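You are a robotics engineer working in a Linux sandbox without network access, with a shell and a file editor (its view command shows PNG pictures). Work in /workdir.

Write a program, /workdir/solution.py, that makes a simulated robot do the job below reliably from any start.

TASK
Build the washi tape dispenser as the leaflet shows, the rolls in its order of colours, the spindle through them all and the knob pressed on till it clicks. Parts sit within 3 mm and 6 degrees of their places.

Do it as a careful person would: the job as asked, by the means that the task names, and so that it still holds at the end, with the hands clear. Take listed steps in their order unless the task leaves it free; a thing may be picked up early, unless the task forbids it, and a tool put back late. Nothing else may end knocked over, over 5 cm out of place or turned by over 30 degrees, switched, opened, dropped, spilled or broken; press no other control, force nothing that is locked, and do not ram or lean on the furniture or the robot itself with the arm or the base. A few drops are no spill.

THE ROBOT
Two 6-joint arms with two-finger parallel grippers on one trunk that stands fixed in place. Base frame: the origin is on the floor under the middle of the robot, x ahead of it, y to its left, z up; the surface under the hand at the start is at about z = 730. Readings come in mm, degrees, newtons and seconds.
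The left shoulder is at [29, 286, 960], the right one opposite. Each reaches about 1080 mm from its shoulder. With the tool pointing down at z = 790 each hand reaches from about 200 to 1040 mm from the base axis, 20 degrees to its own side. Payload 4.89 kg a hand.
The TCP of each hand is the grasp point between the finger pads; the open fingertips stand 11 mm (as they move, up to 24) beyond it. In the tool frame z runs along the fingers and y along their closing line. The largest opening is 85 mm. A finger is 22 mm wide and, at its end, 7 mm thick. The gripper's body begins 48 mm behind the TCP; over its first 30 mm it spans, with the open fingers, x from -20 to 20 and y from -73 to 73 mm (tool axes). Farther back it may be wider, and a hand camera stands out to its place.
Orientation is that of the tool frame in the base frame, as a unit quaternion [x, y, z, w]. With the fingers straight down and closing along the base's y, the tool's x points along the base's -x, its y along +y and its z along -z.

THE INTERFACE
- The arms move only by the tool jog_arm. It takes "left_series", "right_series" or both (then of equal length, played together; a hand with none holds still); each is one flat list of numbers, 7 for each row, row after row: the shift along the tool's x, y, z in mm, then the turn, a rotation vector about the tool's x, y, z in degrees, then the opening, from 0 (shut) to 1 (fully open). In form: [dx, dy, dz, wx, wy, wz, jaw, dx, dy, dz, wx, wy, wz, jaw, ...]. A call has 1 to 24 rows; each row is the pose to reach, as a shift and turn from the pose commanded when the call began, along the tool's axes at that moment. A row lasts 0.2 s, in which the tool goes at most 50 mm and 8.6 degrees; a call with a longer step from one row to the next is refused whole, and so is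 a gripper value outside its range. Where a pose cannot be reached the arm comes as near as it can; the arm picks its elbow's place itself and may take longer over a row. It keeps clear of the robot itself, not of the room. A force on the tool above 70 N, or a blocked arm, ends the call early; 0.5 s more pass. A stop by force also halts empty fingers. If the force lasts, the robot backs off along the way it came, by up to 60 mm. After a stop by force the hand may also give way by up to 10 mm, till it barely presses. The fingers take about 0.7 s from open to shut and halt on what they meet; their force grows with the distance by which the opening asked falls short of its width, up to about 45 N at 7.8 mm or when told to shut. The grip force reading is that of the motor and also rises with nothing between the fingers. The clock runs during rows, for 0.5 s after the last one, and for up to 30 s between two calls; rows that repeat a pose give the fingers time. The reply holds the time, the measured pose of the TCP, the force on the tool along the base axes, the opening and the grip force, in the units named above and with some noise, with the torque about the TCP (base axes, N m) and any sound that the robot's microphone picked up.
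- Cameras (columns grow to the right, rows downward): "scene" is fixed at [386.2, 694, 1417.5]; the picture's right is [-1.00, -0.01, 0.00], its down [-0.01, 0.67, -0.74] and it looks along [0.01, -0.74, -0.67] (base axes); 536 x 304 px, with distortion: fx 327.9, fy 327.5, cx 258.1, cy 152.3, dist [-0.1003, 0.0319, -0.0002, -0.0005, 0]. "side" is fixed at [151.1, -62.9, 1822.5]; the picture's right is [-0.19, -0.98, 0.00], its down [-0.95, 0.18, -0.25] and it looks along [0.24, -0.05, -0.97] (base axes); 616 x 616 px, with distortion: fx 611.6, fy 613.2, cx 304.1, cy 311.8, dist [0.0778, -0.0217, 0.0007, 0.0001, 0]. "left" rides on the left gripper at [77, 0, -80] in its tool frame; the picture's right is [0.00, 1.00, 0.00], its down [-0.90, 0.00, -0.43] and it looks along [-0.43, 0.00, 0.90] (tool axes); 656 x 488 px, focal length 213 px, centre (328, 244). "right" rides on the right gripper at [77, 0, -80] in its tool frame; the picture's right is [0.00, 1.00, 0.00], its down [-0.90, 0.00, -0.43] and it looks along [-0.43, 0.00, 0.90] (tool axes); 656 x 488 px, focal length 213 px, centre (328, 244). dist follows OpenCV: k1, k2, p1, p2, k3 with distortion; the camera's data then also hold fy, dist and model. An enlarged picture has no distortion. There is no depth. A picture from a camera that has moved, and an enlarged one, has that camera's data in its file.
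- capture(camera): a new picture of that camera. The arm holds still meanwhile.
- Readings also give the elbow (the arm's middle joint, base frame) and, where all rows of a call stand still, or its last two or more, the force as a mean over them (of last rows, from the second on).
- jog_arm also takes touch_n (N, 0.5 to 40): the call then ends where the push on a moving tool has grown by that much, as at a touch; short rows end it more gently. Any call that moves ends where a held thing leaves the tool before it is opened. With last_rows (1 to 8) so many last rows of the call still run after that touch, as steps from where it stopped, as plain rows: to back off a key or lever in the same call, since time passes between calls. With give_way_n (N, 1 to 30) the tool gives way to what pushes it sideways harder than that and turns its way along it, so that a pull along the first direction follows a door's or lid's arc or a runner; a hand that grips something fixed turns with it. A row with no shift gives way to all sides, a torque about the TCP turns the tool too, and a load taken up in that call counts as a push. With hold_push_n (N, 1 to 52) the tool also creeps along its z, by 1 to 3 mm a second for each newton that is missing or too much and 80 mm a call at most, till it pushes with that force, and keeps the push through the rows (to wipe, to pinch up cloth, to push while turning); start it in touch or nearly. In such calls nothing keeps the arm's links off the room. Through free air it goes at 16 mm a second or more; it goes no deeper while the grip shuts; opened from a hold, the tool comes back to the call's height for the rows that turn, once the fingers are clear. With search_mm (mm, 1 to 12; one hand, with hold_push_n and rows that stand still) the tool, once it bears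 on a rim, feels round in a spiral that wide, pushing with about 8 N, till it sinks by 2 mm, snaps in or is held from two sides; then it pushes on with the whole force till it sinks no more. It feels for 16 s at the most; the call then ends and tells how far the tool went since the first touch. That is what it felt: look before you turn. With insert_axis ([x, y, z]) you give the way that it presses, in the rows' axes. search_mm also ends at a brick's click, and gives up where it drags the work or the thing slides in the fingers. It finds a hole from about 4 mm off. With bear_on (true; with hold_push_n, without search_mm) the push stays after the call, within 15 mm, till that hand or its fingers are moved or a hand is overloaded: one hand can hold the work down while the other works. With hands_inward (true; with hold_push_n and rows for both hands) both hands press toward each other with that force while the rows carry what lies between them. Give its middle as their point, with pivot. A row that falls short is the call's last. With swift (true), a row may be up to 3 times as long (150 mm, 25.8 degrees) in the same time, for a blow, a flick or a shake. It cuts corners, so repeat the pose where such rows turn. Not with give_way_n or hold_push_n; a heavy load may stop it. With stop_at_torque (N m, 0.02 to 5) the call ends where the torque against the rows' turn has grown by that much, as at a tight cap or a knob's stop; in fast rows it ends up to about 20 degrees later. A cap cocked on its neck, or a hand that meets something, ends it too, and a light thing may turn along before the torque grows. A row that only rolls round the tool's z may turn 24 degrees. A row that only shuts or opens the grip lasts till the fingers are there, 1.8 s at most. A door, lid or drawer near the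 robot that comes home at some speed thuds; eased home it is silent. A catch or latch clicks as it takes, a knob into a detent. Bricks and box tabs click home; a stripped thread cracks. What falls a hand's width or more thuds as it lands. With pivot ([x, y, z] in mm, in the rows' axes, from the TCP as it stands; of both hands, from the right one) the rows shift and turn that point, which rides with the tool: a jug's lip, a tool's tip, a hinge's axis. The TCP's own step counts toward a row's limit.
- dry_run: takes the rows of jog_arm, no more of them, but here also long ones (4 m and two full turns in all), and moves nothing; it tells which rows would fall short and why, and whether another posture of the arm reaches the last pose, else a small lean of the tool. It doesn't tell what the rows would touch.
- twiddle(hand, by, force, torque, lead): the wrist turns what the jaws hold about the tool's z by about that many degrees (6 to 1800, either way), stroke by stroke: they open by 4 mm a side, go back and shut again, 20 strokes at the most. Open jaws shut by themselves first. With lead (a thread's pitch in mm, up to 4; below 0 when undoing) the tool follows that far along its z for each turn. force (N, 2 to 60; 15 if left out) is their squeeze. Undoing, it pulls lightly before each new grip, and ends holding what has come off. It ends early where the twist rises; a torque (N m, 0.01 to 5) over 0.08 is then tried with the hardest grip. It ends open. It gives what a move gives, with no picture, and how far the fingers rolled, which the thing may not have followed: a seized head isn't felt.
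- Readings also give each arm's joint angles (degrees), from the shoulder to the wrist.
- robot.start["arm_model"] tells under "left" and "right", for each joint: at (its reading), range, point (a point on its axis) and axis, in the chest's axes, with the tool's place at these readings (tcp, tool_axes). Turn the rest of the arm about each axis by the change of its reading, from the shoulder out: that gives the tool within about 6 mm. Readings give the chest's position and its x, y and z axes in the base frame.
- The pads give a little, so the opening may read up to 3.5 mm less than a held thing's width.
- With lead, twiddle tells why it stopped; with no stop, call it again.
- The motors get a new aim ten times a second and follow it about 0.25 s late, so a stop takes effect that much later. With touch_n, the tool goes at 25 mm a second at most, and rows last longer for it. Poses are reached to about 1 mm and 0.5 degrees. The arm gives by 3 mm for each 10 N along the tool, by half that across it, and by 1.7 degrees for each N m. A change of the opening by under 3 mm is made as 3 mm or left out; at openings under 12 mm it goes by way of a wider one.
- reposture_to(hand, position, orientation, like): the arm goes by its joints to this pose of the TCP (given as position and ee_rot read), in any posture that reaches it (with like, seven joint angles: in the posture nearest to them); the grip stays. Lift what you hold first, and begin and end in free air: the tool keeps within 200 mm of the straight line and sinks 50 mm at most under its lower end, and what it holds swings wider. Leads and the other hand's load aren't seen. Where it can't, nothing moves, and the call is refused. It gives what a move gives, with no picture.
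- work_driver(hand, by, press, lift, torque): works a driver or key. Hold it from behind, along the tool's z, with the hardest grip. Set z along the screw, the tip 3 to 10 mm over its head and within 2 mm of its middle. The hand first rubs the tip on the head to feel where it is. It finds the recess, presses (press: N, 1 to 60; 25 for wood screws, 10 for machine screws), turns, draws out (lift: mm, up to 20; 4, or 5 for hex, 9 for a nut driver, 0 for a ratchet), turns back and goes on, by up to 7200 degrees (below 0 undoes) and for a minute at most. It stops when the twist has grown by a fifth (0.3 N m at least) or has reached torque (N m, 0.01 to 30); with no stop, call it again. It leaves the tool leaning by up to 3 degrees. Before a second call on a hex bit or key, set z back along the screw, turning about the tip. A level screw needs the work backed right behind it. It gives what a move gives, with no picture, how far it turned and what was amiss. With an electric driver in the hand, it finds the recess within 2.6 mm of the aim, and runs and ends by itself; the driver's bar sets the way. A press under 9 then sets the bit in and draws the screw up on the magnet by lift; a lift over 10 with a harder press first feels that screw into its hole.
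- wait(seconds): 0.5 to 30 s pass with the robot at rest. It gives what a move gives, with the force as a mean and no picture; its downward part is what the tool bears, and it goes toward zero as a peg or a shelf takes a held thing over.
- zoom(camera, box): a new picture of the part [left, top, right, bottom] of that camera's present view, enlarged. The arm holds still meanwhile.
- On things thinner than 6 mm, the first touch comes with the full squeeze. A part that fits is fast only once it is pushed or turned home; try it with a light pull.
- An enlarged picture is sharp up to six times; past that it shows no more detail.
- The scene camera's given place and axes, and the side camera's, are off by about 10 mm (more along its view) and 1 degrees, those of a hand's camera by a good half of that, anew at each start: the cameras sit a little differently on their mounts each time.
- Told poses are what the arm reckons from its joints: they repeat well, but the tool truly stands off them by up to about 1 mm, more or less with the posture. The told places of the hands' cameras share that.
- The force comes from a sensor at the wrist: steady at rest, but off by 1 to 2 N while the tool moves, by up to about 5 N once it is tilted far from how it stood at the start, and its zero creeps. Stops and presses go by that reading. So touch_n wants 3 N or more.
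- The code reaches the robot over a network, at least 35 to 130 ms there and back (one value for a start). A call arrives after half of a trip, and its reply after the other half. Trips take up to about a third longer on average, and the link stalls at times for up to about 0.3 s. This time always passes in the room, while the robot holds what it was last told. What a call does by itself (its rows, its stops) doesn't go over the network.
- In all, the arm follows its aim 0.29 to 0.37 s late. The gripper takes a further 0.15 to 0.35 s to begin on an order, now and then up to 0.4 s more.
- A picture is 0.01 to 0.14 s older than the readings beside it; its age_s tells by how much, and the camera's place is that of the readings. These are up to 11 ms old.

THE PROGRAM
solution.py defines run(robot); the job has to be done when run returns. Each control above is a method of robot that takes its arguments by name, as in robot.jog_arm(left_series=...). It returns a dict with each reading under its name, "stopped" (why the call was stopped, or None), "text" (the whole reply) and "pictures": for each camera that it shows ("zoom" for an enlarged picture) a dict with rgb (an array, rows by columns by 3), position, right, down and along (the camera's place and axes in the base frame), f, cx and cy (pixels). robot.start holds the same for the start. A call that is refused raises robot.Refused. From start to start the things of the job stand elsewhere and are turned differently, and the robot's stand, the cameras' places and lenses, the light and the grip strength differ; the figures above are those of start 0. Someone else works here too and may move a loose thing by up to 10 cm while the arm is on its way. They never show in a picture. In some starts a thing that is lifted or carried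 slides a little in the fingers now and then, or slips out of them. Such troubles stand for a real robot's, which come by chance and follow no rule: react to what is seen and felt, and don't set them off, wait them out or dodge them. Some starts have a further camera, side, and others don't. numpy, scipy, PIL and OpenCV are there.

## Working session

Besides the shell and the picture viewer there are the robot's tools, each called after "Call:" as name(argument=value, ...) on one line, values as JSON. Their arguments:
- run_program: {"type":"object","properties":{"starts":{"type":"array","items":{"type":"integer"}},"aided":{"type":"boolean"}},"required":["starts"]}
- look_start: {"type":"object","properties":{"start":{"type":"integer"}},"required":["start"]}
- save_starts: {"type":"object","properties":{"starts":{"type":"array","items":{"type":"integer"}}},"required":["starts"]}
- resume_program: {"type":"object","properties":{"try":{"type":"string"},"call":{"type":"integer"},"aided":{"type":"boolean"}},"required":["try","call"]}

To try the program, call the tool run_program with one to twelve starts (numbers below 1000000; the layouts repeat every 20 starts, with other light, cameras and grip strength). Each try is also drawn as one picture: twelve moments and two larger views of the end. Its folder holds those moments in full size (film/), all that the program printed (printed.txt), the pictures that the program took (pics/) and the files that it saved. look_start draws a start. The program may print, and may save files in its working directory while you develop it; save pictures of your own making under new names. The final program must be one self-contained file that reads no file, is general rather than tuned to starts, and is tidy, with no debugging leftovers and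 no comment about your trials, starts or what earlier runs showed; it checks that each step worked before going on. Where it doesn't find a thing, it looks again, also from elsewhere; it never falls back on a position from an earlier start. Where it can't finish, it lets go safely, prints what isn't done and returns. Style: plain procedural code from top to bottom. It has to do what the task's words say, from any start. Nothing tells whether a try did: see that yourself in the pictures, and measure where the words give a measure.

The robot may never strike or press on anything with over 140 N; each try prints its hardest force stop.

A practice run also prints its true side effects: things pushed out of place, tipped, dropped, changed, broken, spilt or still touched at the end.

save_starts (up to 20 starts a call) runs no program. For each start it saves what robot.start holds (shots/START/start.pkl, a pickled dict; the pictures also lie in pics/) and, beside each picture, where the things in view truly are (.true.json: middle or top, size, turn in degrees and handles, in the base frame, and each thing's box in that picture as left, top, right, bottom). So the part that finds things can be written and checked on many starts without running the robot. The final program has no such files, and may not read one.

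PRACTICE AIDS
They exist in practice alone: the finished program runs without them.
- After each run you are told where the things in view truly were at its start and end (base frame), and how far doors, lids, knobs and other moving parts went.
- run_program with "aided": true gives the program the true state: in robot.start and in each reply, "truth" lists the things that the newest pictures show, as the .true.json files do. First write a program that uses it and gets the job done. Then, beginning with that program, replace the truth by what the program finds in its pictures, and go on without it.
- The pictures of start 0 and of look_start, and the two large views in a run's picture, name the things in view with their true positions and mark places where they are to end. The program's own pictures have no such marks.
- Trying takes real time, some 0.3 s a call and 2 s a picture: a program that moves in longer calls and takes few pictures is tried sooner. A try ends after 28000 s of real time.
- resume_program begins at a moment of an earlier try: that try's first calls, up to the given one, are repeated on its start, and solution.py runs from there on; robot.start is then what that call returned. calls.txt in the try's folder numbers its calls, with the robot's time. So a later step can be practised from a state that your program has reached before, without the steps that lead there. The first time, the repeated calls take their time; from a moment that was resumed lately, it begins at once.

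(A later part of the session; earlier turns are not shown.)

```bash
cd /workdir/dev && cat p1_shapes.py p2_motion.py
```

```text
"""Builds the washi tape dispenser: cheeks, rolls, spindle, knob, back rail and front bar.

Lengths are mm and angles degrees. A pose is a 4 x 4 matrix in the robot's base frame.
Every part is found in the hand cameras' pictures by fitting a model of its shape.
"""
import itertools

import cv2
import numpy as np
from scipy.ndimage import gaussian_filter1d
from scipy.optimize import least_squares
from scipy.spatial.transform import Rotation

# ---------------------------------------------------------------- poses


def shift(x=0.0, y=0.0, z=0.0):
    pose = np.eye(4)
    pose[:3, 3] = x, y, z
    return pose


def twist(step):
    """The pose for a shift and a rotation vector."""
    pose = shift(*step[:3])
    pose[:3, :3] = Rotation.from_rotvec(step[3:], degrees=True).as_matrix()
    return pose


def untwist(pose):
    return np.r_[pose[:3, 3], Rotation.from_matrix(pose[:3, :3]).as_rotvec(degrees=True)]


def turn(axis, angle):
    return twist(np.eye(6)[3 + 'xyz'.index(axis)] * angle)


def inverse(pose):
    return np.linalg.inv(pose)


def carry(pose, points):
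    return np.asarray(points, float) @ pose[:3, :3].T + pose[:3, 3]


def placed(pose, point):
    """The same orientation at another point."""
    return shift(*(point - pose[:3, 3])) @ pose


def raised(pose, height):
    return shift(z=height) @ pose


def length(vectors):
    return np.linalg.norm(vectors, axis=-1)


def angle_between(a, b):
    return np.degrees(np.arctan2(length(np.cross(a, b)), np.dot(a, b)))


def swing(a, b):
    """The smallest turn that takes direction a to direction b."""
    axis = np.cross(a, b)
    return twist(np.r_[0, 0, 0, axis / max(length(axis), 1e-9) * angle_between(a, b)])


def heading(vector):
    return np.degrees(np.arctan2(vector[1], vector[0]))


def down(yaw=0.0, lean=0.0):
    """Fingers downward. At yaw 0 the camera is on the robot's side; a lean raises the camera."""
    return turn('z', yaw) @ turn('y', 180 + lean)


UP = np.array([0.0, 0.0, 1.0])

# ---------------------------------------------------------------- shapes

MAP_SCALE = 4
MAP_BORDER = 25


def ring(radius):
    angles = np.linspace(0, 2 * np.pi, 48, endpoint=False)
    return radius * np.c_[np.cos(angles), np.sin(angles)]


def box(u0, u1, v0, v1):
    return np.array([(u0, v0), (u1, v0), (u1, v1), (u0, v1)], float)


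def mirrored(half):
    """An outline from its right half, listed from the bottom up."""
    return np.vstack([half, np.array(half)[::-1] * [-1, 1]])


def prism(colour, axis, low, high, outline, *holes):
    """An anticlockwise outline with holes, drawn out along an axis, with a map of distances to it."""
    loops = [np.array(outline, float)] + [hole[::-1] for hole in holes]
    origin = loops[0].min(0) - MAP_BORDER
    width, height = ((np.ptp(loops[0], axis=0) + 2 * MAP_BORDER) * MAP_SCALE).astype(int)
    mask = np.zeros((height, width), np.uint8)
    for index, loop in enumerate(loops):
        cv2.fillPoly(mask, [np.round((loop - origin) * MAP_SCALE).astype(np.int32)], int(index == 0))
    distance = cv2.distanceTransform(1 - mask, cv2.DIST_L2, 5) - cv2.distanceTransform(mask, cv2.DIST_L2, 5)
    order = {'x': [1, 2, 0], 'y': [0, 2, 1], 'z': [0, 1, 2]}[axis]
    return dict(colour=colour, order=order, low=low, high=high, loops=loops, origin=origin, map=distance / MAP_SCALE)


def gap(prisms, points):
    """The distance of points from a solid, below zero inside; it is capped far from the solid."""
    nearest = np.full(points.shape[:-1], float(MAP_BORDER))
    for piece in prisms:
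        u, v, w = (points[..., index] for index in piece['order'])
        rows, columns = piece['map'].shape
        across = piece['map'][((v - piece['origin'][1]) * MAP_SCALE + 0.5).clip(0, rows - 1).astype(int),
                              ((u - piece['origin'][0]) * MAP_SCALE + 0.5).clip(0, columns - 1).astype(int)]
        nearest = np.minimum(nearest, np.maximum(across, np.maximum(piece['low'] - w, w - piece['high'])))
    return nearest


def spread(low, high, spacing):
    count = max(1, round((high - low) / spacing))
    return low + (np.arange(count) + 0.5) * (high - low) / count


def solid(spacing, *prisms):
    """A shape made of prisms, with samples on its edges and on its faces.

    An edge sample is a point, the edge's direction and the normals of the two faces that meet there.
    A face sample is a point and its normal. Each sample has the colour of its prism.
    """
    edges, faces, edge_colours, face_colours = [], [], [], []
    for piece in prisms:
        low, high, own_edges, own_faces = piece['low'], piece['high'], [], []
        for loop in piece['loops']:
            sides = np.roll(loop, -1, 0) - loop
            along = np.c_[sides / length(sides)[:, None], np.zeros(len(loop))]
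            outward = np.cross(along, UP)
            for i, corner in enumerate(loop):
                for w in spread(low, high, spacing):
                    own_edges.append([(*corner, w), UP, outward[i - 1], outward[i]])
                for s in spread(0, length(sides[i]), spacing):
                    point = corner + s * along[i, :2]
                    own_edges += [[(*point, low), along[i], outward[i], -UP], [(*point, high), along[i], outward[i], UP]]
                    own_faces += [[(*point, w), outward[i]] for w in spread(low, high, spacing)]
        (u0, v0), (u1, v1) = piece['loops'][0].min(0), piece['loops'][0].max(0)
        for point in itertools.product(spread(u0, u1, spacing), spread(v0, v1, spacing)):
            if piece['map'][tuple(((point - piece['origin']) * MAP_SCALE).astype(int)[::-1])] < -0.6:
                own_faces += [[(*point, low), -UP], [(*point, high), UP]]
        back = np.argsort(piece['order'])
        edges.append(np.array(own_edges)[..., back])
        faces.append(np.array(own_faces).reshape(-1, 2, 3)[..., back])
        edge_colours += [piece['colour']] * len(own_edges)
        face_colours += [piece['colour']] * len(own_faces)
    edges, faces = np.vstack(edges), np.vstack(faces)
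    point, _, first, second = edges.transpose(1, 0, 2)
    bare_edges = gap(prisms, point + 0.6 * (first + second)) > 0
    bare_faces = gap(prisms, faces[:, 0] + 0.8 * faces[:, 1]) > 0
    seam = (gap(prisms, point + 0.7 * (first - second)) < 0) & (np.abs((first * second).sum(1)) < 0.1)
    return dict(prisms=list(prisms), radius=length(point).max(), edges=edges[bare_edges], faces=faces[bare_faces],
                seam=seam[bare_edges], edge_colours=np.array(edge_colours)[bare_edges],
                face_colours=np.array(face_colours)[bare_faces])


def roll_shape(colour):
    return solid(2.5, prism(colour, 'z', -7.5, 7.5, ring(21.5), ring(16.9)),
                 prism('wood', 'z', -7.5, 7.5, ring(16.9), ring(15.4)))


def bar_shape(colour):
    return solid(3, prism(colour, 'z', -6, 6, mirrored([(8, -87.5), (8, -82.5), (5, -82.5), (5, 82.5), (8, 82.5), (8, 87.5)])))


MAT_Z, TABLE_Z = 738.0, 730.0
MAT_CENTRE, MAT_HALF = np.array([20.0, 0.0]), np.array([160.0, 400.0])
AXIS_HEIGHT, SLOT_Y, POCKET_PITCH, NOTCH_X, BAR_HEIGHT = 40.5, 76.5, 19.1, 33.0, 53.0
ROLLS = ('pink', 'orange', 'yellow', 'green', 'teal', 'blue', 'purple')

SHAPES = {colour: roll_shape(colour) for colour in ROLLS}
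SHAPES['rail'], SHAPES['bar'] = bar_shape('brown'), bar_shape('gold')
SHAPES['knob'] = solid(2.5, prism('red', 'z', -8, 8, ring(17)))
SHAPES['spindle'] = solid(4, prism('red', 'z', -93, -78.4, ring(17)), prism('wood', 'z', -78.4, 81.5, ring(12)),
                          prism('wood', 'z', 81.5, 92.6, ring(6)))
SHAPES['cheek'] = solid(3, prism('white', 'y', -4, 4, mirrored(
    [(26, 0), (28, 2), (28, 10), (44, 10), (44, 50), (39.7, 50), (38.5, 48.8), (38.5, 40), (27.5, 40), (27.5, 48.8),
     (26.3, 50), (20, 50), (12, 57)]) - [0, 33.5], ring(13)))
SHAPES['base'] = solid(
    4, prism('wood', 'z', 0, 17.2, mirrored([(44, -98), (48.2, -96.2), (50, -92), (50, 92), (48.2, 96.2), (44, 98)]),
             box(-28.5, 28.5, -81, -72), box(-28.5, 28.5, 72, 81)),
    prism('wood', 'y', -68, 68, mirrored([(22.3, 15), (22.3, 28), (19.6, 28), (4.2, 17.2)])),
    *[prism('wood', 'y', y - 1.2, y + 1.2, box(-19, 19, 16, 26.7)) for y in POCKET_PITCH * np.arange(-3.5, 4)])
SHAPES['blocks'] = solid(4, *[
    prism('wood', 'z', 0, 9, (np.array([(51, 74), (59, 74), (59, 108), (25, 108), (25, 100), (51, 100)]) * [x, y])[::x * y])
    for x in (-1, 1) for y in (-1, 1)])
SHAPES['board'] = solid(4, *SHAPES['base']['prisms'], *SHAPES['blocks']['prisms'])

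FINGER = [prism('black', 'x', -11, 11, [(0, -75), (34, -75), (34, -46), (15, -22), (7, -8), (7, 0), (0, 0)]),
          prism('black', 'x', -20, 20, [(0, -75), (30, -75), (30, -46), (6, -46)])]
PALM = solid(14, prism('black', 'x', -20, 20, box(-73, 73, -78, -42)), prism('black', 'z', -300, -78, box(-45, 45, -45, 45)),
             prism('black', 'y', -22, 22, [(45, -112), (106, -112), (106, -92), (96, -71), (45, -71)]))
FINGER_POINTS = solid(7, *FINGER)['edges'][:, 0]


def tip_reach(width):
    """How far the fingertips stand beyond the TCP at an opening."""
    return np.interp(width, [0, 20, 43, 60, 85], [24, 23.7, 22, 19, 11])


def finger_poses(width):
    return [turn('z', yaw) @ shift(0, width / 2, tip_reach(width)) for yaw in (0, 180)]


def hand_points(width):
    return np.vstack([PALM['edges'][:, 0]] + [carry(pose, FINGER_POINTS) for pose in finger_poses(width)])


# ---------------------------------------------------------------- what is known

SIDE = {'left': 1, 'right': -1}
OTHER = {'left': 'right', 'right': 'left'}

robot = None      # the interface
reading = {}      # the newest readings
aim = {}          # hand -> the pose last commanded
opening = {}      # hand -> the opening last commanded
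mount = {}        # hand -> the correction of its camera's place
load = {}         # hand -> (name, pose in the tool frame) of the part that it holds
where = {}        # name -> pose of a part at rest; also 'board' and 'base'


class Trouble(Exception):
    """A step did not go as planned; the job is taken up again after a new look."""


def shape_of(name):
    return SHAPES[name.split()[-1]]


def tool(hand):
    pose = shift(*reading[hand + '_position'])
    pose[:3, :3] = Rotation.from_quat(reading[hand + '_ee_rot']).as_matrix()
    return pose


def force(hand):
    return np.array(reading[hand + '_wrist_force'], float)


def on_board(x=0.0, y=0.0, z=0.0):
    return carry(where['board'], [x, y, z])


WALL_Y = -610.0
FIXTURES = (SHAPES['blocks']['prisms']
            + [prism('wood', 'z', 0, 12, box(x - 10, x + 10, 196, 244)) for x in (-75, 5)]
            + [prism('wood', 'z', 0, 12, box(116, 144, y - 6, y + 6)) for y in (-40, 60)]
            + [prism('wood', 'z', 0, 7, box(78, 152, y - 3, y + 3)) for y in (195, 295)])


def floor_height(points):
    """The height of the mat or the table under points."""
    local = carry(inverse(where['board']), points)
    return np.where((np.abs(local[..., :2] - MAT_CENTRE) < MAT_HALF + 1).all(-1), MAT_Z, TABLE_Z)


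def clearance(points, ignore=()):
    """For each set of points, the least distance to the leaflet, the wall, the board's fittings and the parts."""
    local = carry(inverse(where['board']), points)
    x, y, z = local[..., 0], local[..., 1], local[..., 2]
    leaflet = np.maximum.reduce([195 + 0.36 * z - x, np.abs(y) - 275, z - 265])
    room = np.minimum.reduce([leaflet, y - WALL_Y, gap(FIXTURES, local)])
    for name, pose in where.items():
        if name != 'board' and name not in ignore:
            near = length(points - pose[:3, 3]) < shape_of(name)['radius'] + MAP_BORDER
            room[near] = np.minimum(room[near], gap(shape_of(name)['prisms'], carry(inverse(pose), points[near])))
    return room.min(-1)


# ---------------------------------------------------------------- moving


def rows_for(hand, poses):
    rows = [np.r_[untwist(inverse(aim[hand]) @ pose), opening[hand] / 85] for pose in poses]
    return {hand + '_series': [float(value) for value in np.ravel(rows)]}


def jog(hand, poses, **options):
    """Moves through closely spaced poses. Tells whether the arm got to the end."""
    for first in range(0, len(poses), 20):
        batch, start = poses[first:first + 20], aim[hand]
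        reading.update(robot.jog_arm(**rows_for(hand, batch), **options))
        if reading['stopped'] or 'out of reach' in reading['text']:
            aim[hand] = placed(start, tool(hand)[:3, 3]) if 'touch_n' in options else tool(hand)
            return False
        aim[hand] = batch[-1]
    return True


def line(start, goal, stride=40.0, long_way=False):
    """Poses from start to goal: the tool's axis swings the short way while the tool spins about it."""
    tilt = untwist(swing(start[:3, 2], goal[:3, 2]))
    spin = untwist(inverse(twist(tilt) @ start) @ goal)[5]
    spin -= 360 * np.sign(spin) * long_way
    way = goal[:3, 3] - start[:3, 3]
    count = int(max(length(way) / stride, (length(tilt) + abs(spin)) / 8.2)) + 1
    return [placed(twist(tilt * t) @ start @ turn('z', spin * t), start[:3, 3] + way * t)
            for t in np.arange(1, count + 1) / count]


def move(hand, goal, stride=40.0):
    """Moves straight through free air."""
    if not jog(hand, line(aim[hand], goal, stride)):
        raise Trouble('the %s arm was stopped' % hand)


def feel(hand, goal, touch=4.0, stride=4.0):
    """Moves straight until something is touched. Gives the way that was left."""
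    if jog(hand, line(aim[hand], goal, stride), touch_n=touch):
        return 0.0
    return length(goal[:3, 3] - tool(hand)[:3, 3])


def settle(hand, goal):
    """Moves a short way and takes out what the arm's friction leaves over."""
    jog(hand, line(aim[hand], goal, 10) + [goal] * 2)
    for _ in range(3):
        error = untwist(inverse(tool(hand)) @ goal)
        if length(error[:3]) < 0.35 and length(error[3:]) < 0.4:
            break
        aim[hand] = tool(hand)
        jog(hand, [goal] * 2)


def set_jaws(hand, width):
    opening[hand] = width
    reading.update(robot.jog_arm(**rows_for(hand, [aim[hand]])))
    return reading[hand + '_width']


def wrist_offset(hand, pose):
    """The level vector from the arm's first axis to its wrist."""
    return carry(pose, [0, 0, -242])[:2] - [60, 420 * SIDE[hand]]


def wall_room(hand, pose):
    """How far the end of the forearm stays from the wall."""
    offset = wrist_offset(hand, pose)
    radius = max(length(offset), 135)
    bearing = np.radians(heading(offset)) + SIDE[hand] * np.arcsin(134 / radius)
    along = np.sqrt(radius ** 2 - 134 ** 2) - 100 * abs(pose[2, 2])
    end = [60 + along * np.cos(bearing), 420 * SIDE[hand] + along * np.sin(bearing), MAT_Z]
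    return carry(inverse(where['board']), end)[1] - WALL_Y - 65


def awkwardness(hand, pose):
    """A cost that grows near the wall and near the limits of the arm's reach and of its last joint."""
    offset = wrist_offset(hand, pose)
    radius = length(offset)
    outward = angle_between(pose[:3, 0], np.r_[-offset, 0])
    return max(0, 310 - radius) + max(0, radius - 880) + max(0, outward - 120) + max(0, 25 - wall_room(hand, pose))


def reachable(hand, poses):
    if min(wall_room(hand, pose) for pose in poses) < min(0, wall_room(hand, aim[hand]) - 1):
        return False
    picks = np.unique(np.linspace(0, len(poses) - 1, 24).round().astype(int))
    return 'fall short' not in robot.dry_run(**rows_for(hand, [poses[i] for i in picks]))['text']


def swept_points(hand, poses):
    points = hand_points(max(opening[hand], reading[hand + '_width']))
    if hand in load:
        name, grip = load[hand]
        points = np.vstack([points, carry(grip, shape_of(name)['edges'][::9, 0])])
    return np.array([carry(pose, points) for pose in poses])


def crossing(hand, start, goal, long_way):
    """A level path that bends outward where it would pass too near the arm's own axis."""
    poses = line(start, goal, 30, long_way)
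    least = min(330, length(wrist_offset(hand, start)), length(wrist_offset(hand, goal)))
    offsets = [wrist_offset(hand, pose) for pose in poses]
    return [shift(*offset * max(0, least / length(offset) - 1)) @ pose for pose, offset in zip(poses, offsets)]


def travel(hand, goal, then=()):
    """Goes up, across and down to a pose, as low as is safe. Where it can't, it stays and says so."""
    start = aim[hand]
    for long_way in (False, True):
        for height in max(start[2, 3], goal[2, 3]) + np.array([0, 20, 40, 70, 110, 170, 260]):
            above_start, above_goal = raised(start, height - start[2, 3]), raised(goal, height - goal[2, 3])
            across = crossing(hand, above_start, above_goal, long_way)
            points = swept_points(hand, across)
            if points[..., 2].min() > MAT_Z + 24 and clearance(points).min() > 10:
                path = line(start, above_start)[:-1] + [above_start] * bool(height > start[2, 3] + 1) + across
                path += line(above_goal, goal, 25) * bool(height > goal[2, 3] + 1)
                if not reachable(hand, path + list(then)):
                    break
                if not jog(hand, path):
                    raise Trouble('the %s arm was stopped on its way' % hand)
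                return True
    return False


def go(hand, goal, then=()):
    if not travel(hand, goal, then):
        raise Trouble('the %s arm found no way' % hand)


def park(hand):
    x, y, _ = on_board(-110, 360 * SIDE[hand])
    rest = shift(max(x, 420), y, 930) @ down()
    if length(aim[hand][:3, 3] - rest[:3, 3]) > 5:
        go(hand, rest)
```

```bash
cd /workdir/dev && cat p3_camera.py p4_fit.py
```

```text
# ---------------------------------------------------------------- pictures

FRAME = np.array([656, 488])
MAT_COLOUR = np.array([82.0, 127.0, 113.0])
COLOURS = {  # hue and its half width, least and most saturation, least brightness, and red, green and blue in full light
    'mat': (161, 11, 0.12, 0.48, 0.15, (0, 0, 0)),
    'white': (0, 190, -1, 0.14, 0.3, (0, 0, 0)),
    'wood': (37, 13, 0.16, 0.52, 0.15, (0.80, 0.70, 0.53)),
    'brown': (17, 12, 0.17, 0.6, 0.12, (0, 0, 0)),
    'gold': (48, 13, 0.3, 1.1, 0.15, (0.95, 0.82, 0.40)),
    'red': (2, 13, 0.3, 0.8, 0.2, (0.90, 0.51, 0.49)),
    'pink': (3, 18, 0.12, 0.42, 0.3, (0.92, 0.69, 0.67)),
    'orange': (25, 10, 0.44, 1.1, 0.25, (0.90, 0.57, 0.33)),
    'yellow': (48, 10, 0.46, 1.1, 0.25, (0.92, 0.79, 0.33)),
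    'green': (104, 28, 0.18, 0.8, 0.2, (0.60, 0.80, 0.56)),
    'teal': (180, 11, 0.42, 1.1, 0.15, (0, 0, 0)),
    'blue': (215, 18, 0.27, 1.1, 0.2, (0.41, 0.57, 0.80)),
    'purple': (262, 26, 0.15, 0.8, 0.2, (0.71, 0.63, 0.87))}
LENS_CENTRE = np.array([77.0, 0.0, -80.0])
lens = {}         # hand -> its camera's pose in the tool frame, focal length and picture centre


def camera_pose(picture):
    u, _, vt = np.linalg.svd(np.array([picture['right'], picture['down'], picture['along']]).T)
    pose = shift(*picture['position'])
    pose[:3, :3] = u @ vt
    return pose


def project(view, points):
    local = (points - view['pose'][:3, 3]) @ view['pose'][:3, :3]
    return local[..., :2] / np.maximum(local[..., 2:], 1) * view['f'] + view['centre']


def balanced(view):
    """Adds the picture's colours as they would be in plain light, judged by the green of the mat."""
    image = cv2.GaussianBlur(view['rgb'].astype(np.float32), (0, 0), 0.7)
    pixels = image[::4, ::4].reshape(-1, 3) + 1
    tints = np.log(pixels[:, [0, 2]] / pixels[:, [1]])
    centre = np.log(MAT_COLOUR[[0, 2]] / MAT_COLOUR[1])
    colour = MAT_COLOUR
    for radius in (0.25, 0.15, 0.1, 0.07):
        green = (length(tints - centre) < radius) & (pixels[:, 1] > 50)
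        if green.mean() > 0.005:
            centre, colour = np.median(tints[green], 0), np.median(pixels[green], 0)
    view['image'] = image * (MAT_COLOUR / colour / 255).astype(np.float32)
    burnt = (view['image'] > 0.94 * np.percentile(view['image'][::3, ::3], 99.8, axis=(0, 1)).max()) | (image > 248)
    view['burnt'] = burnt & ~burnt.all(2, keepdims=True)
    view['likeness'] = {}
    return view


def likeness(view, colour):
    """A picture that is 1 where a pixel has the colour and falls to 0 where it has not; overexposure is allowed for."""
    if colour not in view['likeness']:
        middle, width, low, high, dark, lit = COLOURS[colour]
        restored = np.maximum(view['image'], view['burnt'] * np.float32(lit))
        hue, saturation, value = cv2.split(cv2.cvtColor(restored, cv2.COLOR_RGB2HSV))
        margins = [(width - np.abs((hue - middle + 180) % 360 - 180)) / 6, (saturation - low) / 0.06,
                   (high - saturation) / 0.08, (value - dark) / 0.1]
        view['likeness'][colour] = np.clip(np.minimum.reduce(margins) + 0.5, 0, 1)
    return view['likeness'][colour]


def sample(image, pixels):
    grid = pixels.reshape(len(pixels), -1, 2).astype(np.float32)
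    return cv2.remap(image, grid, None, cv2.INTER_LINEAR).reshape(pixels.shape[:-1] + image.shape[2:])


def photo(hand, points=None):
    """A picture of a hand's camera, enlarged on the given points."""
    if points is None:
        picture = robot.capture(camera=hand)['pictures'][hand]
        lens[hand] = dict(pose=inverse(tool(hand)) @ camera_pose(picture), f=picture['f'],
                          centre=np.array([picture['cx'], picture['cy']]))
    else:
        pixels = project(dict(lens[hand], pose=tool(hand) @ lens[hand]['pose'] @ mount[hand]), points)
        low, high = pixels.min(0).clip(0, FRAME), pixels.max(0).clip(0, FRAME)
        size = FRAME * np.clip(((high - low) / FRAME).max(), 0.18, 1)
        corner = ((low + high - size) / 2).clip(0, FRAME - size)
        picture = robot.zoom(camera=hand, box=[int(v) for v in np.r_[corner, corner + size].round()])['pictures']['zoom']
    told = camera_pose(picture)
    view = dict(rgb=picture['rgb'], told=told, pose=told @ mount[hand], f=picture['f'], hand=hand, tool=tool(hand),
                centre=np.array([picture['cx'], picture['cy']]) - 0.5, width=reading[hand + '_width'])
    return balanced(view)


def around(point, radius, height=0.0):
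    return point + np.array(list(itertools.product((-radius, radius), (-radius, radius), (-height, height))))


def view_from_above(hand, point, height, yaws=(0, 45, -45, 90, -90)):
    """Brings a hand's camera as nearly over a point as the arm and the leaflet allow."""
    outward = point - [60, 420 * SIDE[hand], point[2]]
    options = []
    for yaw, aside in itertools.product(yaws, np.arange(-5, 6) * 0.1 * height):
        eye = point + UP * height + aside * outward / length(outward)
        pose = shift(*eye) @ down(yaw) @ shift(0.15 * height) @ shift(*-LENS_CENTRE)
        x, _, z = carry(inverse(pose), point) - LENS_CENTRE
        if -0.5 < x / z < 0.2 and clearance(swept_points(hand, [pose]))[0] > 12:
            turning = angle_between(pose[:3, 0], aim[hand][:3, 0])
            options.append((abs(aside) + 3 * awkwardness(hand, pose) + 0.1 * turning, pose))
    for _, pose in sorted(options, key=lambda option: option[0])[:8]:
        if travel(hand, pose):
            return
    raise Trouble('the %s arm cannot look there' % hand)


# ---------------------------------------------------------------- fitting shapes to pictures

RAY_STEPS = np.r_[1:12:1.0, 12:40:2.0, 40:150:4.0]


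def in_sight(view, points, blockers):
    """Which points lie in the picture with nothing between them and the camera."""
    pixels = project(view, points)
    seen = ((pixels > 4) & (pixels < np.array(view['rgb'].shape[1::-1]) - 5)).all(1)
    rays = view['pose'][:3, 3] - points
    steps = points[:, None] + rays[:, None] * np.minimum(RAY_STEPS / length(rays)[:, None], 0.9)[..., None]
    fingers = [(FINGER, view['tool'] @ pose, 85, 1.0) for pose in finger_poses(view['width'])]
    solids = [(shape['prisms'], pose, shape['radius'], -0.1) for shape, pose in blockers]
    for prisms, pose, radius, margin in fingers + [(PALM['prisms'][:1], view['tool'], 110, 0)] + solids:
        near = (length(steps - pose[:3, 3]) < radius) & seen[:, None]
        seen[np.nonzero(near)[0][gap(prisms, carry(inverse(pose), steps[near])) < margin]] = False
    return seen


def thinned(mask, most):
    index = np.flatnonzero(mask)
    return index[np.random.default_rng(0).permutation(len(index))[:most]]


def seen_edges(view, shape, pose, blockers):
    """The edge samples in sight, and which of them outline a patch of one colour."""
    point = carry(pose, shape['edges'][:, 0])
    first, second = (shape['edges'][:, i] @ pose[:3, :3].T for i in (2, 3))
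    sight = view['pose'][:3, 3] - point
    facing_first, facing_second = (first * sight).sum(1) > 0, (second * sight).sum(1) > 0
    outline = np.where(shape['seam'], facing_second, facing_first != facing_second)
    crease = facing_first & facing_second & ((first * second).sum(1) < 0.85)
    index = thinned(outline | crease, 700)
    index = index[in_sight(view, (point + 0.4 * (first + second))[index], blockers + [(shape, pose)])]
    return index, outline[index]


def edge_lines(view, shape, pose, index):
    """For edge samples: the pixel, the outward normal in the picture and the pixels to a millimetre."""
    edges = shape['edges'][index]
    point = carry(pose, edges[:, 0])
    pixel = project(view, point)
    along = project(view, point + edges[:, 1] @ pose[:3, :3].T) - pixel
    normal = along[:, ::-1] * [1, -1] / (length(along)[:, None] + 1e-9)
    outward = np.where(shape['seam'][index, None], edges[:, 2], edges[:, 2] + edges[:, 3])
    normal *= np.sign(((project(view, point + outward @ pose[:3, :3].T) - pixel) * normal).sum(1))[:, None]
    return pixel, normal, view['f'] / carry(inverse(view['pose']), point)[:, 2].clip(20)


def profiles(image, pixel, normal, offsets):
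    lines = pixel[:, None] + offsets[..., None] * normal[:, None]
    return sum(sample(image, lines + k * normal[:, None, ::-1] * [1, -1]) for k in (-1.5, 0, 1.5)) / 3


def edge_offsets(view, shape, pose, index, reach, by_colour):
    """Searches across each edge sample for the edge in the picture. Gives the offset in mm and its strength."""
    pixel, normal, scale = edge_lines(view, shape, pose, index)
    step = max(0.4 / np.median(scale), reach / 14)
    blur = max(1.0 / np.median(scale), 0.9 * by_colour) / step
    count = int(reach / step + 2.5 * blur) + 1
    offsets = np.arange(-count, count + 1) * step
    if by_colour:
        level = np.zeros((len(index), len(offsets)))
        for colour in set(shape['edge_colours'][index]):
            own = shape['edge_colours'][index] == colour
            level[own] = profiles(likeness(view, colour), pixel[own], normal[own], offsets * scale[own, None])
        strength = (-2.5 * blur * gaussian_filter1d(level, blur, axis=1, order=1, mode='nearest')).clip(0)
    else:
        level = np.sqrt(profiles(view['image'], pixel, normal, offsets * scale[:, None]))
        strength = length(2.5 * blur * gaussian_filter1d(level, blur, axis=1, order=1, mode='nearest'))
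        strength = strength / (strength + 0.06)
    before, middle, after = strength[:, :-2], strength[:, 1:-1], strength[:, 2:]
    peaks = middle * (middle > before) * (middle >= after) * np.exp(-(offsets[1:-1] / reach) ** 2)
    best = np.arange(len(index)), peaks.argmax(1)
    bend = np.minimum(before[best] - 2 * middle[best] + after[best], -1e-9)
    found = offsets[1:-1][best[1]] + step * (0.5 * (before[best] - after[best]) / bend).clip(-0.5, 0.5)
    return found, middle[best] * (peaks[best] > 0), normal, scale


def fit(views, shape, guess, doubt, reaches, blockers=(), frame=None):
    """Moves a shape from a guess onto its edges in the pictures.

    doubt is how far it may be off along and about the axes of frame (its own, if left out).
    reaches are the search widths, round by round; the wide rounds go by colour, the narrow ones by contrast.
    """
    frame = placed(guess if frame is None else frame, guess[:3, 3])
    doubt, change, sights = np.maximum(doubt, 1e-3), np.zeros(6), None

    def posed(step):
        return frame @ twist(step) @ inverse(frame) @ guess

    for count, reach in enumerate(reaches):
        pose, by_colour = posed(change), reach > 1.5
        if count % 2 == 0:
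            sights = [seen_edges(view, shape, pose, list(blockers)) for view in views]
        slopes, offsets, weights = [], [], []
        for view, (index, outline) in zip(views, sights):
            index = index[outline] if by_colour else index
            if len(index) > 5:
                found, strength, normal, scale = edge_offsets(view, shape, pose, index, reach, by_colour)
                moved = [project(view, carry(posed(change + 0.1 * unit), shape['edges'][index, 0]))
                         for unit in np.r_[np.zeros((1, 6)), np.eye(6)]]
                slopes.append(((np.array(moved[1:]) - moved[0]) * normal).sum(2).T / scale[:, None] / 0.1)
                offsets.append(found)
                weights.append(strength ** 2)
        if not slopes:
            break
        slopes, offsets, weights, step = np.vstack(slopes), np.hstack(offsets), np.hstack(weights), np.zeros(6)
        for tolerance in reach * np.array([1, 0.6, 0.35, 0.25, 0.2]):
            weight = weights / (1 + ((offsets - slopes @ step) / tolerance) ** 2) ** 2 / (1.0 if by_colour else 0.5) ** 2 / 4
            step = np.linalg.solve(slopes.T * weight @ slopes + np.diag(doubt ** -2.0),
                                   slopes.T @ (weight * offsets) - change / doubt ** 2)
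        change += step
    return posed(change)


def face_pixels(view, shape, pose, blockers):
    """The pixels and colours of the face samples in sight."""
    point, normal = carry(pose, shape['faces'][:, 0]), shape['faces'][:, 1] @ pose[:3, :3].T
    sight = view['pose'][:3, 3] - point
    index = thinned((normal * sight).sum(1) > 0.2 * length(sight), 400)
    index = index[in_sight(view, (point + 0.5 * normal)[index], list(blockers) + [(shape, pose)])]
    return project(view, point[index]), shape['face_colours'][index]


def agreement(view, shape, pose, blockers=()):
    """How well a pose matches a picture, from 0 to 1: the share of right colours times that of edges found."""
    pixels, colours = face_pixels(view, shape, pose, blockers)
    index, outline = seen_edges(view, shape, pose, list(blockers))
    if len(pixels) < 10 or outline.sum() < 10:
        return 0.0
    painted = sum(sample(likeness(view, colour), pixels[colours == colour]).sum() for colour in set(colours)) / len(pixels)
    found, strength, _, scale = edge_offsets(view, shape, pose, index[outline], 1.2, False)
    edged = np.mean((2 * strength).clip(0, 1) * np.exp(-(found / np.maximum(0.8, 1.2 / scale)) ** 2))
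    return painted * edged
```

```bash
cd /workdir/dev && cat p5_board.py p6_find.py x_survey.py dbg.py build.py
```

```text
# ---------------------------------------------------------------- the board and the cameras


def on_plane(view, pixels, height):
    """Where the lines of sight through pixels meet a level plane."""
    rays = np.c_[(pixels - view['centre']) / view['f'], np.ones(len(pixels))] @ view['pose'][:3, :3].T
    return view['pose'][:3, 3] + rays * (height - view['pose'][2, 3]) / rays[:, 2:]


def from_above(view, image, xs, ys, height):
    """The picture redrawn on a level plane, with x down the rows and y along them, and where it is valid."""
    points = np.dstack([*np.meshgrid(xs, ys, indexing='ij'), np.full((len(xs), len(ys)), height)])
    pixels = project(view, points).astype(np.float32)
    valid = ((pixels > 0) & (pixels < np.array(image.shape[1::-1]) - 1)).all(-1)
    return sample(image, pixels), valid & (carry(inverse(view['pose']), points)[..., 2] > 1)


def stencil(outlines, yaw, cell, size):
    """Outlines drawn filled around the middle of a square, as from_above would show them."""
    mask = np.zeros((size, size), np.uint8)
    for outline in outlines:
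        points = np.array(outline) @ turn('z', yaw)[:2, :2].T
        cv2.fillConvexPoly(mask, np.round((points[:, ::-1] / cell + size // 2) * 16).astype(np.int32), 1, shift=4)
    return mask.astype(np.float32)


def find_board(views):
    """The pose of the board, roughly, from the outline of its mat and the wooden base on it."""
    cell = 5.0
    xs, ys = np.arange(0, 1300, cell), np.arange(-900, 900, cell)
    mat, table, wood = (np.max([np.multiply(*from_above(view, likeness(view, colour), xs, ys, height)) for view in views], 0)
                        for colour, height in (('mat', MAT_Z), ('white', MAT_Z), ('wood', MAT_Z + 17)))
    (x0, y0), (x1, y1) = MAT_CENTRE - MAT_HALF, MAT_CENTRE + MAT_HALF
    best = 0, None
    for yaw in range(-24, 25, 3):
        inside, wider, base = (stencil([outline], yaw, cell, 211) for outline in (
            box(x0, x1, y0, y1), box(x0 - 30, x1 + 30, y0 - 30, y1 + 30), box(-52, 52, -100, 100)))
        score = sum(cv2.filter2D(image, -1, mask, borderType=cv2.BORDER_CONSTANT) for image, mask in (
            (mat - table * (1 - mat), 2 * inside - wider), (wood - mat, 4 * base))) / inside.sum()
        row, column = np.unravel_index(score.argmax(), score.shape)
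        if score.max() > best[0]:
            best = score.max(), shift(xs[row], ys[column], MAT_Z) @ turn('z', yaw)
    return best[1] if best[0] > 0.55 else None


def grid_marks(view, board):
    """Points on the mat's printed lines with the lines' normals, and the pixels where the picture shows them."""
    nodes = np.array(list(itertools.product(range(-110, 151, 20), range(-230, 231, 20), [0])), float)
    points = np.vstack([nodes + [0, 10, 0], nodes + [10, 0, 0]])
    normals = np.repeat([[1.0, 0, 0], [0, 1.0, 0]], len(nodes), 0)
    offsets = np.arange(-7, 7.01, 0.2)
    lines = points[:, None] + offsets[:, None] * normals[:, None]
    strips = [project(view, carry(board, lines + k * np.cross(normals, UP)[:, None])) for k in (-4, -2, 0, 2, 4)]
    level = sum(sample(view['image'], strip).mean(-1) for strip in strips) / 5
    ridge = (gaussian_filter1d(level, 2, axis=1) - gaussian_filter1d(level, 7, axis=1))[:, 10:-10]
    green = np.mean([sample(likeness(view, 'mat'), strip).mean(1) for strip in strips], 0) > 0.85
    near = length(carry(board, points) - view['pose'][:3, 3]) < 1.6 * view['f']
    good = green & near & (ridge.max(1) > 0.008)
    seen = points + offsets[10:-10][ridge.argmax(1), None] * normals
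    return points[good], normals[good], project(view, carry(board, seen[good]))


def solve_mount(views, boards):
    """How a hand's camera truly sits, and where the board is, from the mat's grid in several pictures."""
    marks = [grid_marks(view, board) for view, board in zip(views, boards)]

    def posed(values):
        return shift(*values[:2]) @ where['board'] @ turn('z', values[2]), twist(values[3:])

    def misfit(values):
        board, correction = posed(values)
        errors = [((carry(inverse(board), on_plane(dict(view, pose=view['told'] @ correction), pixels, MAT_Z)) - points)
                   * normals).sum(1) for view, (points, normals, pixels) in zip(views, marks)]
        return np.hstack(errors + [0.02 * values[3:6], 0.3 * values[6:]])

    values = least_squares(misfit, np.zeros(9), loss='soft_l1', f_scale=1.0).x
    values = least_squares(misfit, values, loss='cauchy', f_scale=0.4).x
    errors = np.abs(misfit(values))
    return *posed(values), len(errors) > 150 and np.median(errors) < 0.5


def board_in(view):
    """The board's pose as one picture shows it through a camera that is not yet corrected."""
    poses = [fit([view], SHAPES['board'], where['board'] @ shift(x, y), [20, 20, 8, 0.4, 0.4, 4], [20, 12, 6, 3, 1.5, 1.2, 1])
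             for x, y in ((0, 0), (8, 8), (8, -8), (-8, 8), (-8, -8))]
    return max(poses, key=lambda pose: agreement(view, SHAPES['board'], pose))


# ---------------------------------------------------------------- finding parts

CELL = 2.0
RESTS = {  # how a part can lie: its turn, the height of its origin, and the yaws to try
    'roll': [(np.eye(4), 7.5, [0]), (turn('x', 90), 21.5, range(0, 180, 15))],
    'knob': [(np.eye(4), 8, [0]), (turn('x', 90), 17, range(0, 180, 15))],
    'rail': [(np.eye(4), 6, range(0, 180, 3))],
    'spindle': [(turn('x', -90), 17, range(0, 360, 5))],
    'cheek': [(np.eye(4), 33.5, range(0, 180, 6)), (turn('x', 90), 4, range(0, 360, 12))]}
WIDE, NARROW = [6, 4, 2.5, 1.5, 1.2, 1], [1.5, 1.2, 1, 1]


def kind(name):
    return 'roll' if name in ROLLS else 'rail' if name == 'bar' else name.split()[-1]


def others(name):
    """The shapes and poses of everything else that may hide a part."""
    things = [(shape_of(other), pose) for other, pose in where.items() if other not in (name, 'board')]
    return things + [(shape_of(held), tool(hand) @ grip) for hand, (held, grip) in load.items() if held != name]


def footprints(shape, rest):
    """For each colour of a shape, where it shows from straight above."""
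    span = np.arange(-1, 1.001, 1 / (shape['radius'] // CELL + 8)) * (shape['radius'] // CELL + 8) * CELL
    grid = carry(inverse(rest), np.stack(np.meshgrid(span, span, np.arange(-34, 25, 3.0), indexing='ij'), -1))
    masks = {}
    for piece in shape['prisms']:
        masks[piece['colour']] = masks.get(piece['colour'], 0) | (gap([piece], grid) < 0).any(2)
    return {colour: mask.astype(np.uint8) for colour, mask in masks.items()}


def guesses(view, name, centre, reach):
    """The likeliest poses of a part in an area, from the pattern of its colours."""
    shape, found = shape_of(name), []
    xs, ys = (np.arange(c - r - shape['radius'], c + r + shape['radius'], CELL) for c, r in zip(centre, reach))
    for rest, height, yaws in RESTS[kind(name)]:
        masks = footprints(shape, rest)
        main = max(masks, key=lambda colour: masks[colour].sum())
        border = cv2.dilate(masks[main], np.ones((11, 11))) - cv2.dilate(masks[main], np.ones((5, 5)))
        kernels = {colour: mask / mask.sum() * (1.0 if colour == main else 0.3) for colour, mask in masks.items()}
        kernels[main] = kernels[main] - 0.8 * border / border.sum()
        maps = {colour: np.multiply(*from_above(view, likeness(view, colour), xs, ys, MAT_Z + height + 4)) for colour in masks}
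        size = len(border)
        scores = np.array([sum(cv2.filter2D(maps[colour], -1, cv2.warpAffine(
            kernel, cv2.getRotationMatrix2D((size // 2, size // 2), yaw, 1), (size, size)), borderType=cv2.BORDER_CONSTANT)
            for colour, kernel in kernels.items()) for yaw in yaws])
        best = scores.max(0)
        for _ in range(3):
            row, column = np.unravel_index(best.argmax(), best.shape)
            point = np.array([xs[row], ys[column], 0])
            pose = shift(*point + UP * (floor_height(point) + height)) @ turn('z', yaws[scores[:, row, column].argmax()]) @ rest
            found.append((best[row, column], pose))
            cv2.circle(best, (column, row), int(shape['radius'] / CELL / 2) + 5, 0, -1)
    return [pose for score, pose in sorted(found, key=lambda item: -item[0])[:4] if score > 0.2]


def match(views, name, pose):
    return np.mean([agreement(view, shape_of(name), pose, others(name)) for view in views])


def variants(name, pose):
    """Other ways in which a part may lie that look much the same from above."""
    if kind(name) == 'rail':
        return [pose @ turn('y', angle) for angle in (30, -30, 60, -60, 90)]
    if kind(name) in ('roll', 'knob'):
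        return [placed(turn('z', yaw) @ turn('x', 18) @ turn('z', -yaw) @ pose, pose[:3, 3]) for yaw in range(0, 360, 60)]
    return []


def refine(views, name, guess, thorough=True):
    """The pose of a part at rest near a guess, and how well it matches."""
    shape, blockers = shape_of(name), others(name)
    tilt = 2 if kind(name) in ('cheek', 'spindle') else 8
    trials = [(guess, [4, 4, 0.5, 0.3, 0.3, 6], WIDE), (guess, [1.5, 1.5, 1, 1, 1, 1], NARROW),
              (guess, [5, 5, 5, tilt, tilt, 6], [10] + WIDE)]
    fits = [fit(views, shape, start, doubt, reaches, blockers, np.eye(4)) for start, doubt, reaches in trials]
    scores = [match(views, name, pose) for pose in fits]
    if thorough and (max(scores) < 0.8 or kind(name) == 'rail'):
        for start in variants(name, fits[np.argmax(scores)]):
            fits.append(fit(views, shape, start, [4, 4, 4, tilt, tilt, 4], WIDE[1:], blockers, np.eye(4)))
            scores.append(match(views, name, fits[-1]))
    return fits[np.argmax(scores)], max(scores)


def seek(views, name, centre, reach):
    """The best match for a part in an area, over several pictures."""
    found = []
    for view in views:
        for guess in guesses(view, name, centre, reach):
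            pose, score = refine([view], name, guess, thorough=False)
            taken = any(length(pose[:3, 3] - where[other][:3, 3]) < 12 for other in where if kind(other) == kind(name) and other != name)
            if not taken:
                found.append((pose, score))
            if score > 0.7 and not taken:
                break
    return max(found, key=lambda item: item[1], default=(None, 0.0))


def run(r):
    global robot
    robot = r; reading.update(r.start)
    import pickle
    V = {}
    for h in SIDE: aim[h] = tool(h); opening[h] = 85; mount[h] = np.eye(4)
    for h in SIDE:
        move(h, raised(aim[h], max(0, 1090 - aim[h][2, 3])))
    for h in sorted(SIDE, key=lambda h: SIDE[h] * aim[h][1, 3]):
        move(h, shift(400, 250 * SIDE[h], 1170) @ down(0, -15))
    for h in SIDE: V['first ' + h] = photo(h)
    TRUTH.update({t['name'] + (str(round(t['centre'][0] / 40)) if 'cheek' in t['name'] else ''): t for t in r.start['truth']})
    c = np.array([t for n, t in TRUTH.items() if 'spindle' in n][0]['centre']) - [130, 4, 0]
    where['board'] = where['base'] = shift(c[0], c[1], MAT_Z)
    park('right')
    for h in ('left', 'right'):
        for yaw in (0, 90, -90):
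            try:
                view_from_above(h, on_board(), 200, [yaw])
                V['cal %s %d' % (h, yaw)] = photo(h)
            except Trouble as e: print(yaw, e)
        V['base ' + h] = photo(h, around(on_board(), 110))
        for y in ([0, 270] if h == 'left' else [-270]):
            view_from_above(h, on_board(-40, y), 310, [0])
            V['wide %d' % y] = photo(h)
        for n, t in list(TRUTH.items()):
            if not any(k in n for k in ('roll', 'knob', 'cheek', 'spindle', 'rail', 'bar')): continue
            if (h == 'right') != ('roll' in n or 'spindle' in n): continue
            p = np.array(t['centre'], float); big = max(t['size']) > 100
            try:
                view_from_above(h, p, 200)
                V[n] = photo(h, around(p, 105 if big else 60, 10)); V[n]['truth'] = t
            except Trouble as e: print(n, e)
        park(h)
    for v in V.values(): v['rgb'] = v['rgb'].astype('u1')
    pickle.dump((V, TRUTH), open('views.pkl', 'wb'))
    print(len(V), reading['time'])


# ==== development wrapper ====
import pickle as _pk, gzip as _gz, traceback as _tb, zlib as _zl
_run = run
class _Rec:
    def __init__(s, r):
        s.r = r; s.start = r.start; s.Refused = r.Refused; s.log = [('start', {}, s.pack(r.start))]; s.n = 0
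    def pack(s, rep):
        rep = dict(rep)
        if rep.get('pictures'):
            rep['pictures'] = {k: dict(v, rgb=cv2.imencode('.png', v['rgb'])[1].tobytes()) for k, v in rep['pictures'].items()}
        return rep
    def __getattr__(s, name):
        def call(**kw):
            try: rep = getattr(s.r, name)(**kw)
            except s.r.Refused as e:
                s.log.append((name, kw, {'refused': str(e)})); raise
            s.log.append((name, kw, s.pack(rep)))
            if 'truth' in rep: TRUTH.update({t['name'] + (str(round(t['centre'][0] / 40)) if 'cheek' in t['name'] else ''): t for t in rep['truth']})
            return rep
        return call
TRUTH = {}
def run(r):
    rec = _Rec(r)
    try: _run(rec)
    except Exception: print(_tb.format_exc()[-1500:])
    _pk.dump(rec.log, open('log.pkl', 'wb'))
import sys,glob,os
parts=sys.argv[1:] or sorted(glob.glob('/workdir/dev/p[0-9]_*.py'))
s=''.join(open(p).read() for p in parts)
open('/workdir/dev/sol.py','w').write(s)
if not os.environ.get('FINAL'): s+=open('/workdir/dev/dbg.py').read()
open('/workdir/solution.py','w').write(s); compile(s,'s','exec'); print(len(s.split('\n')),'lines')
```

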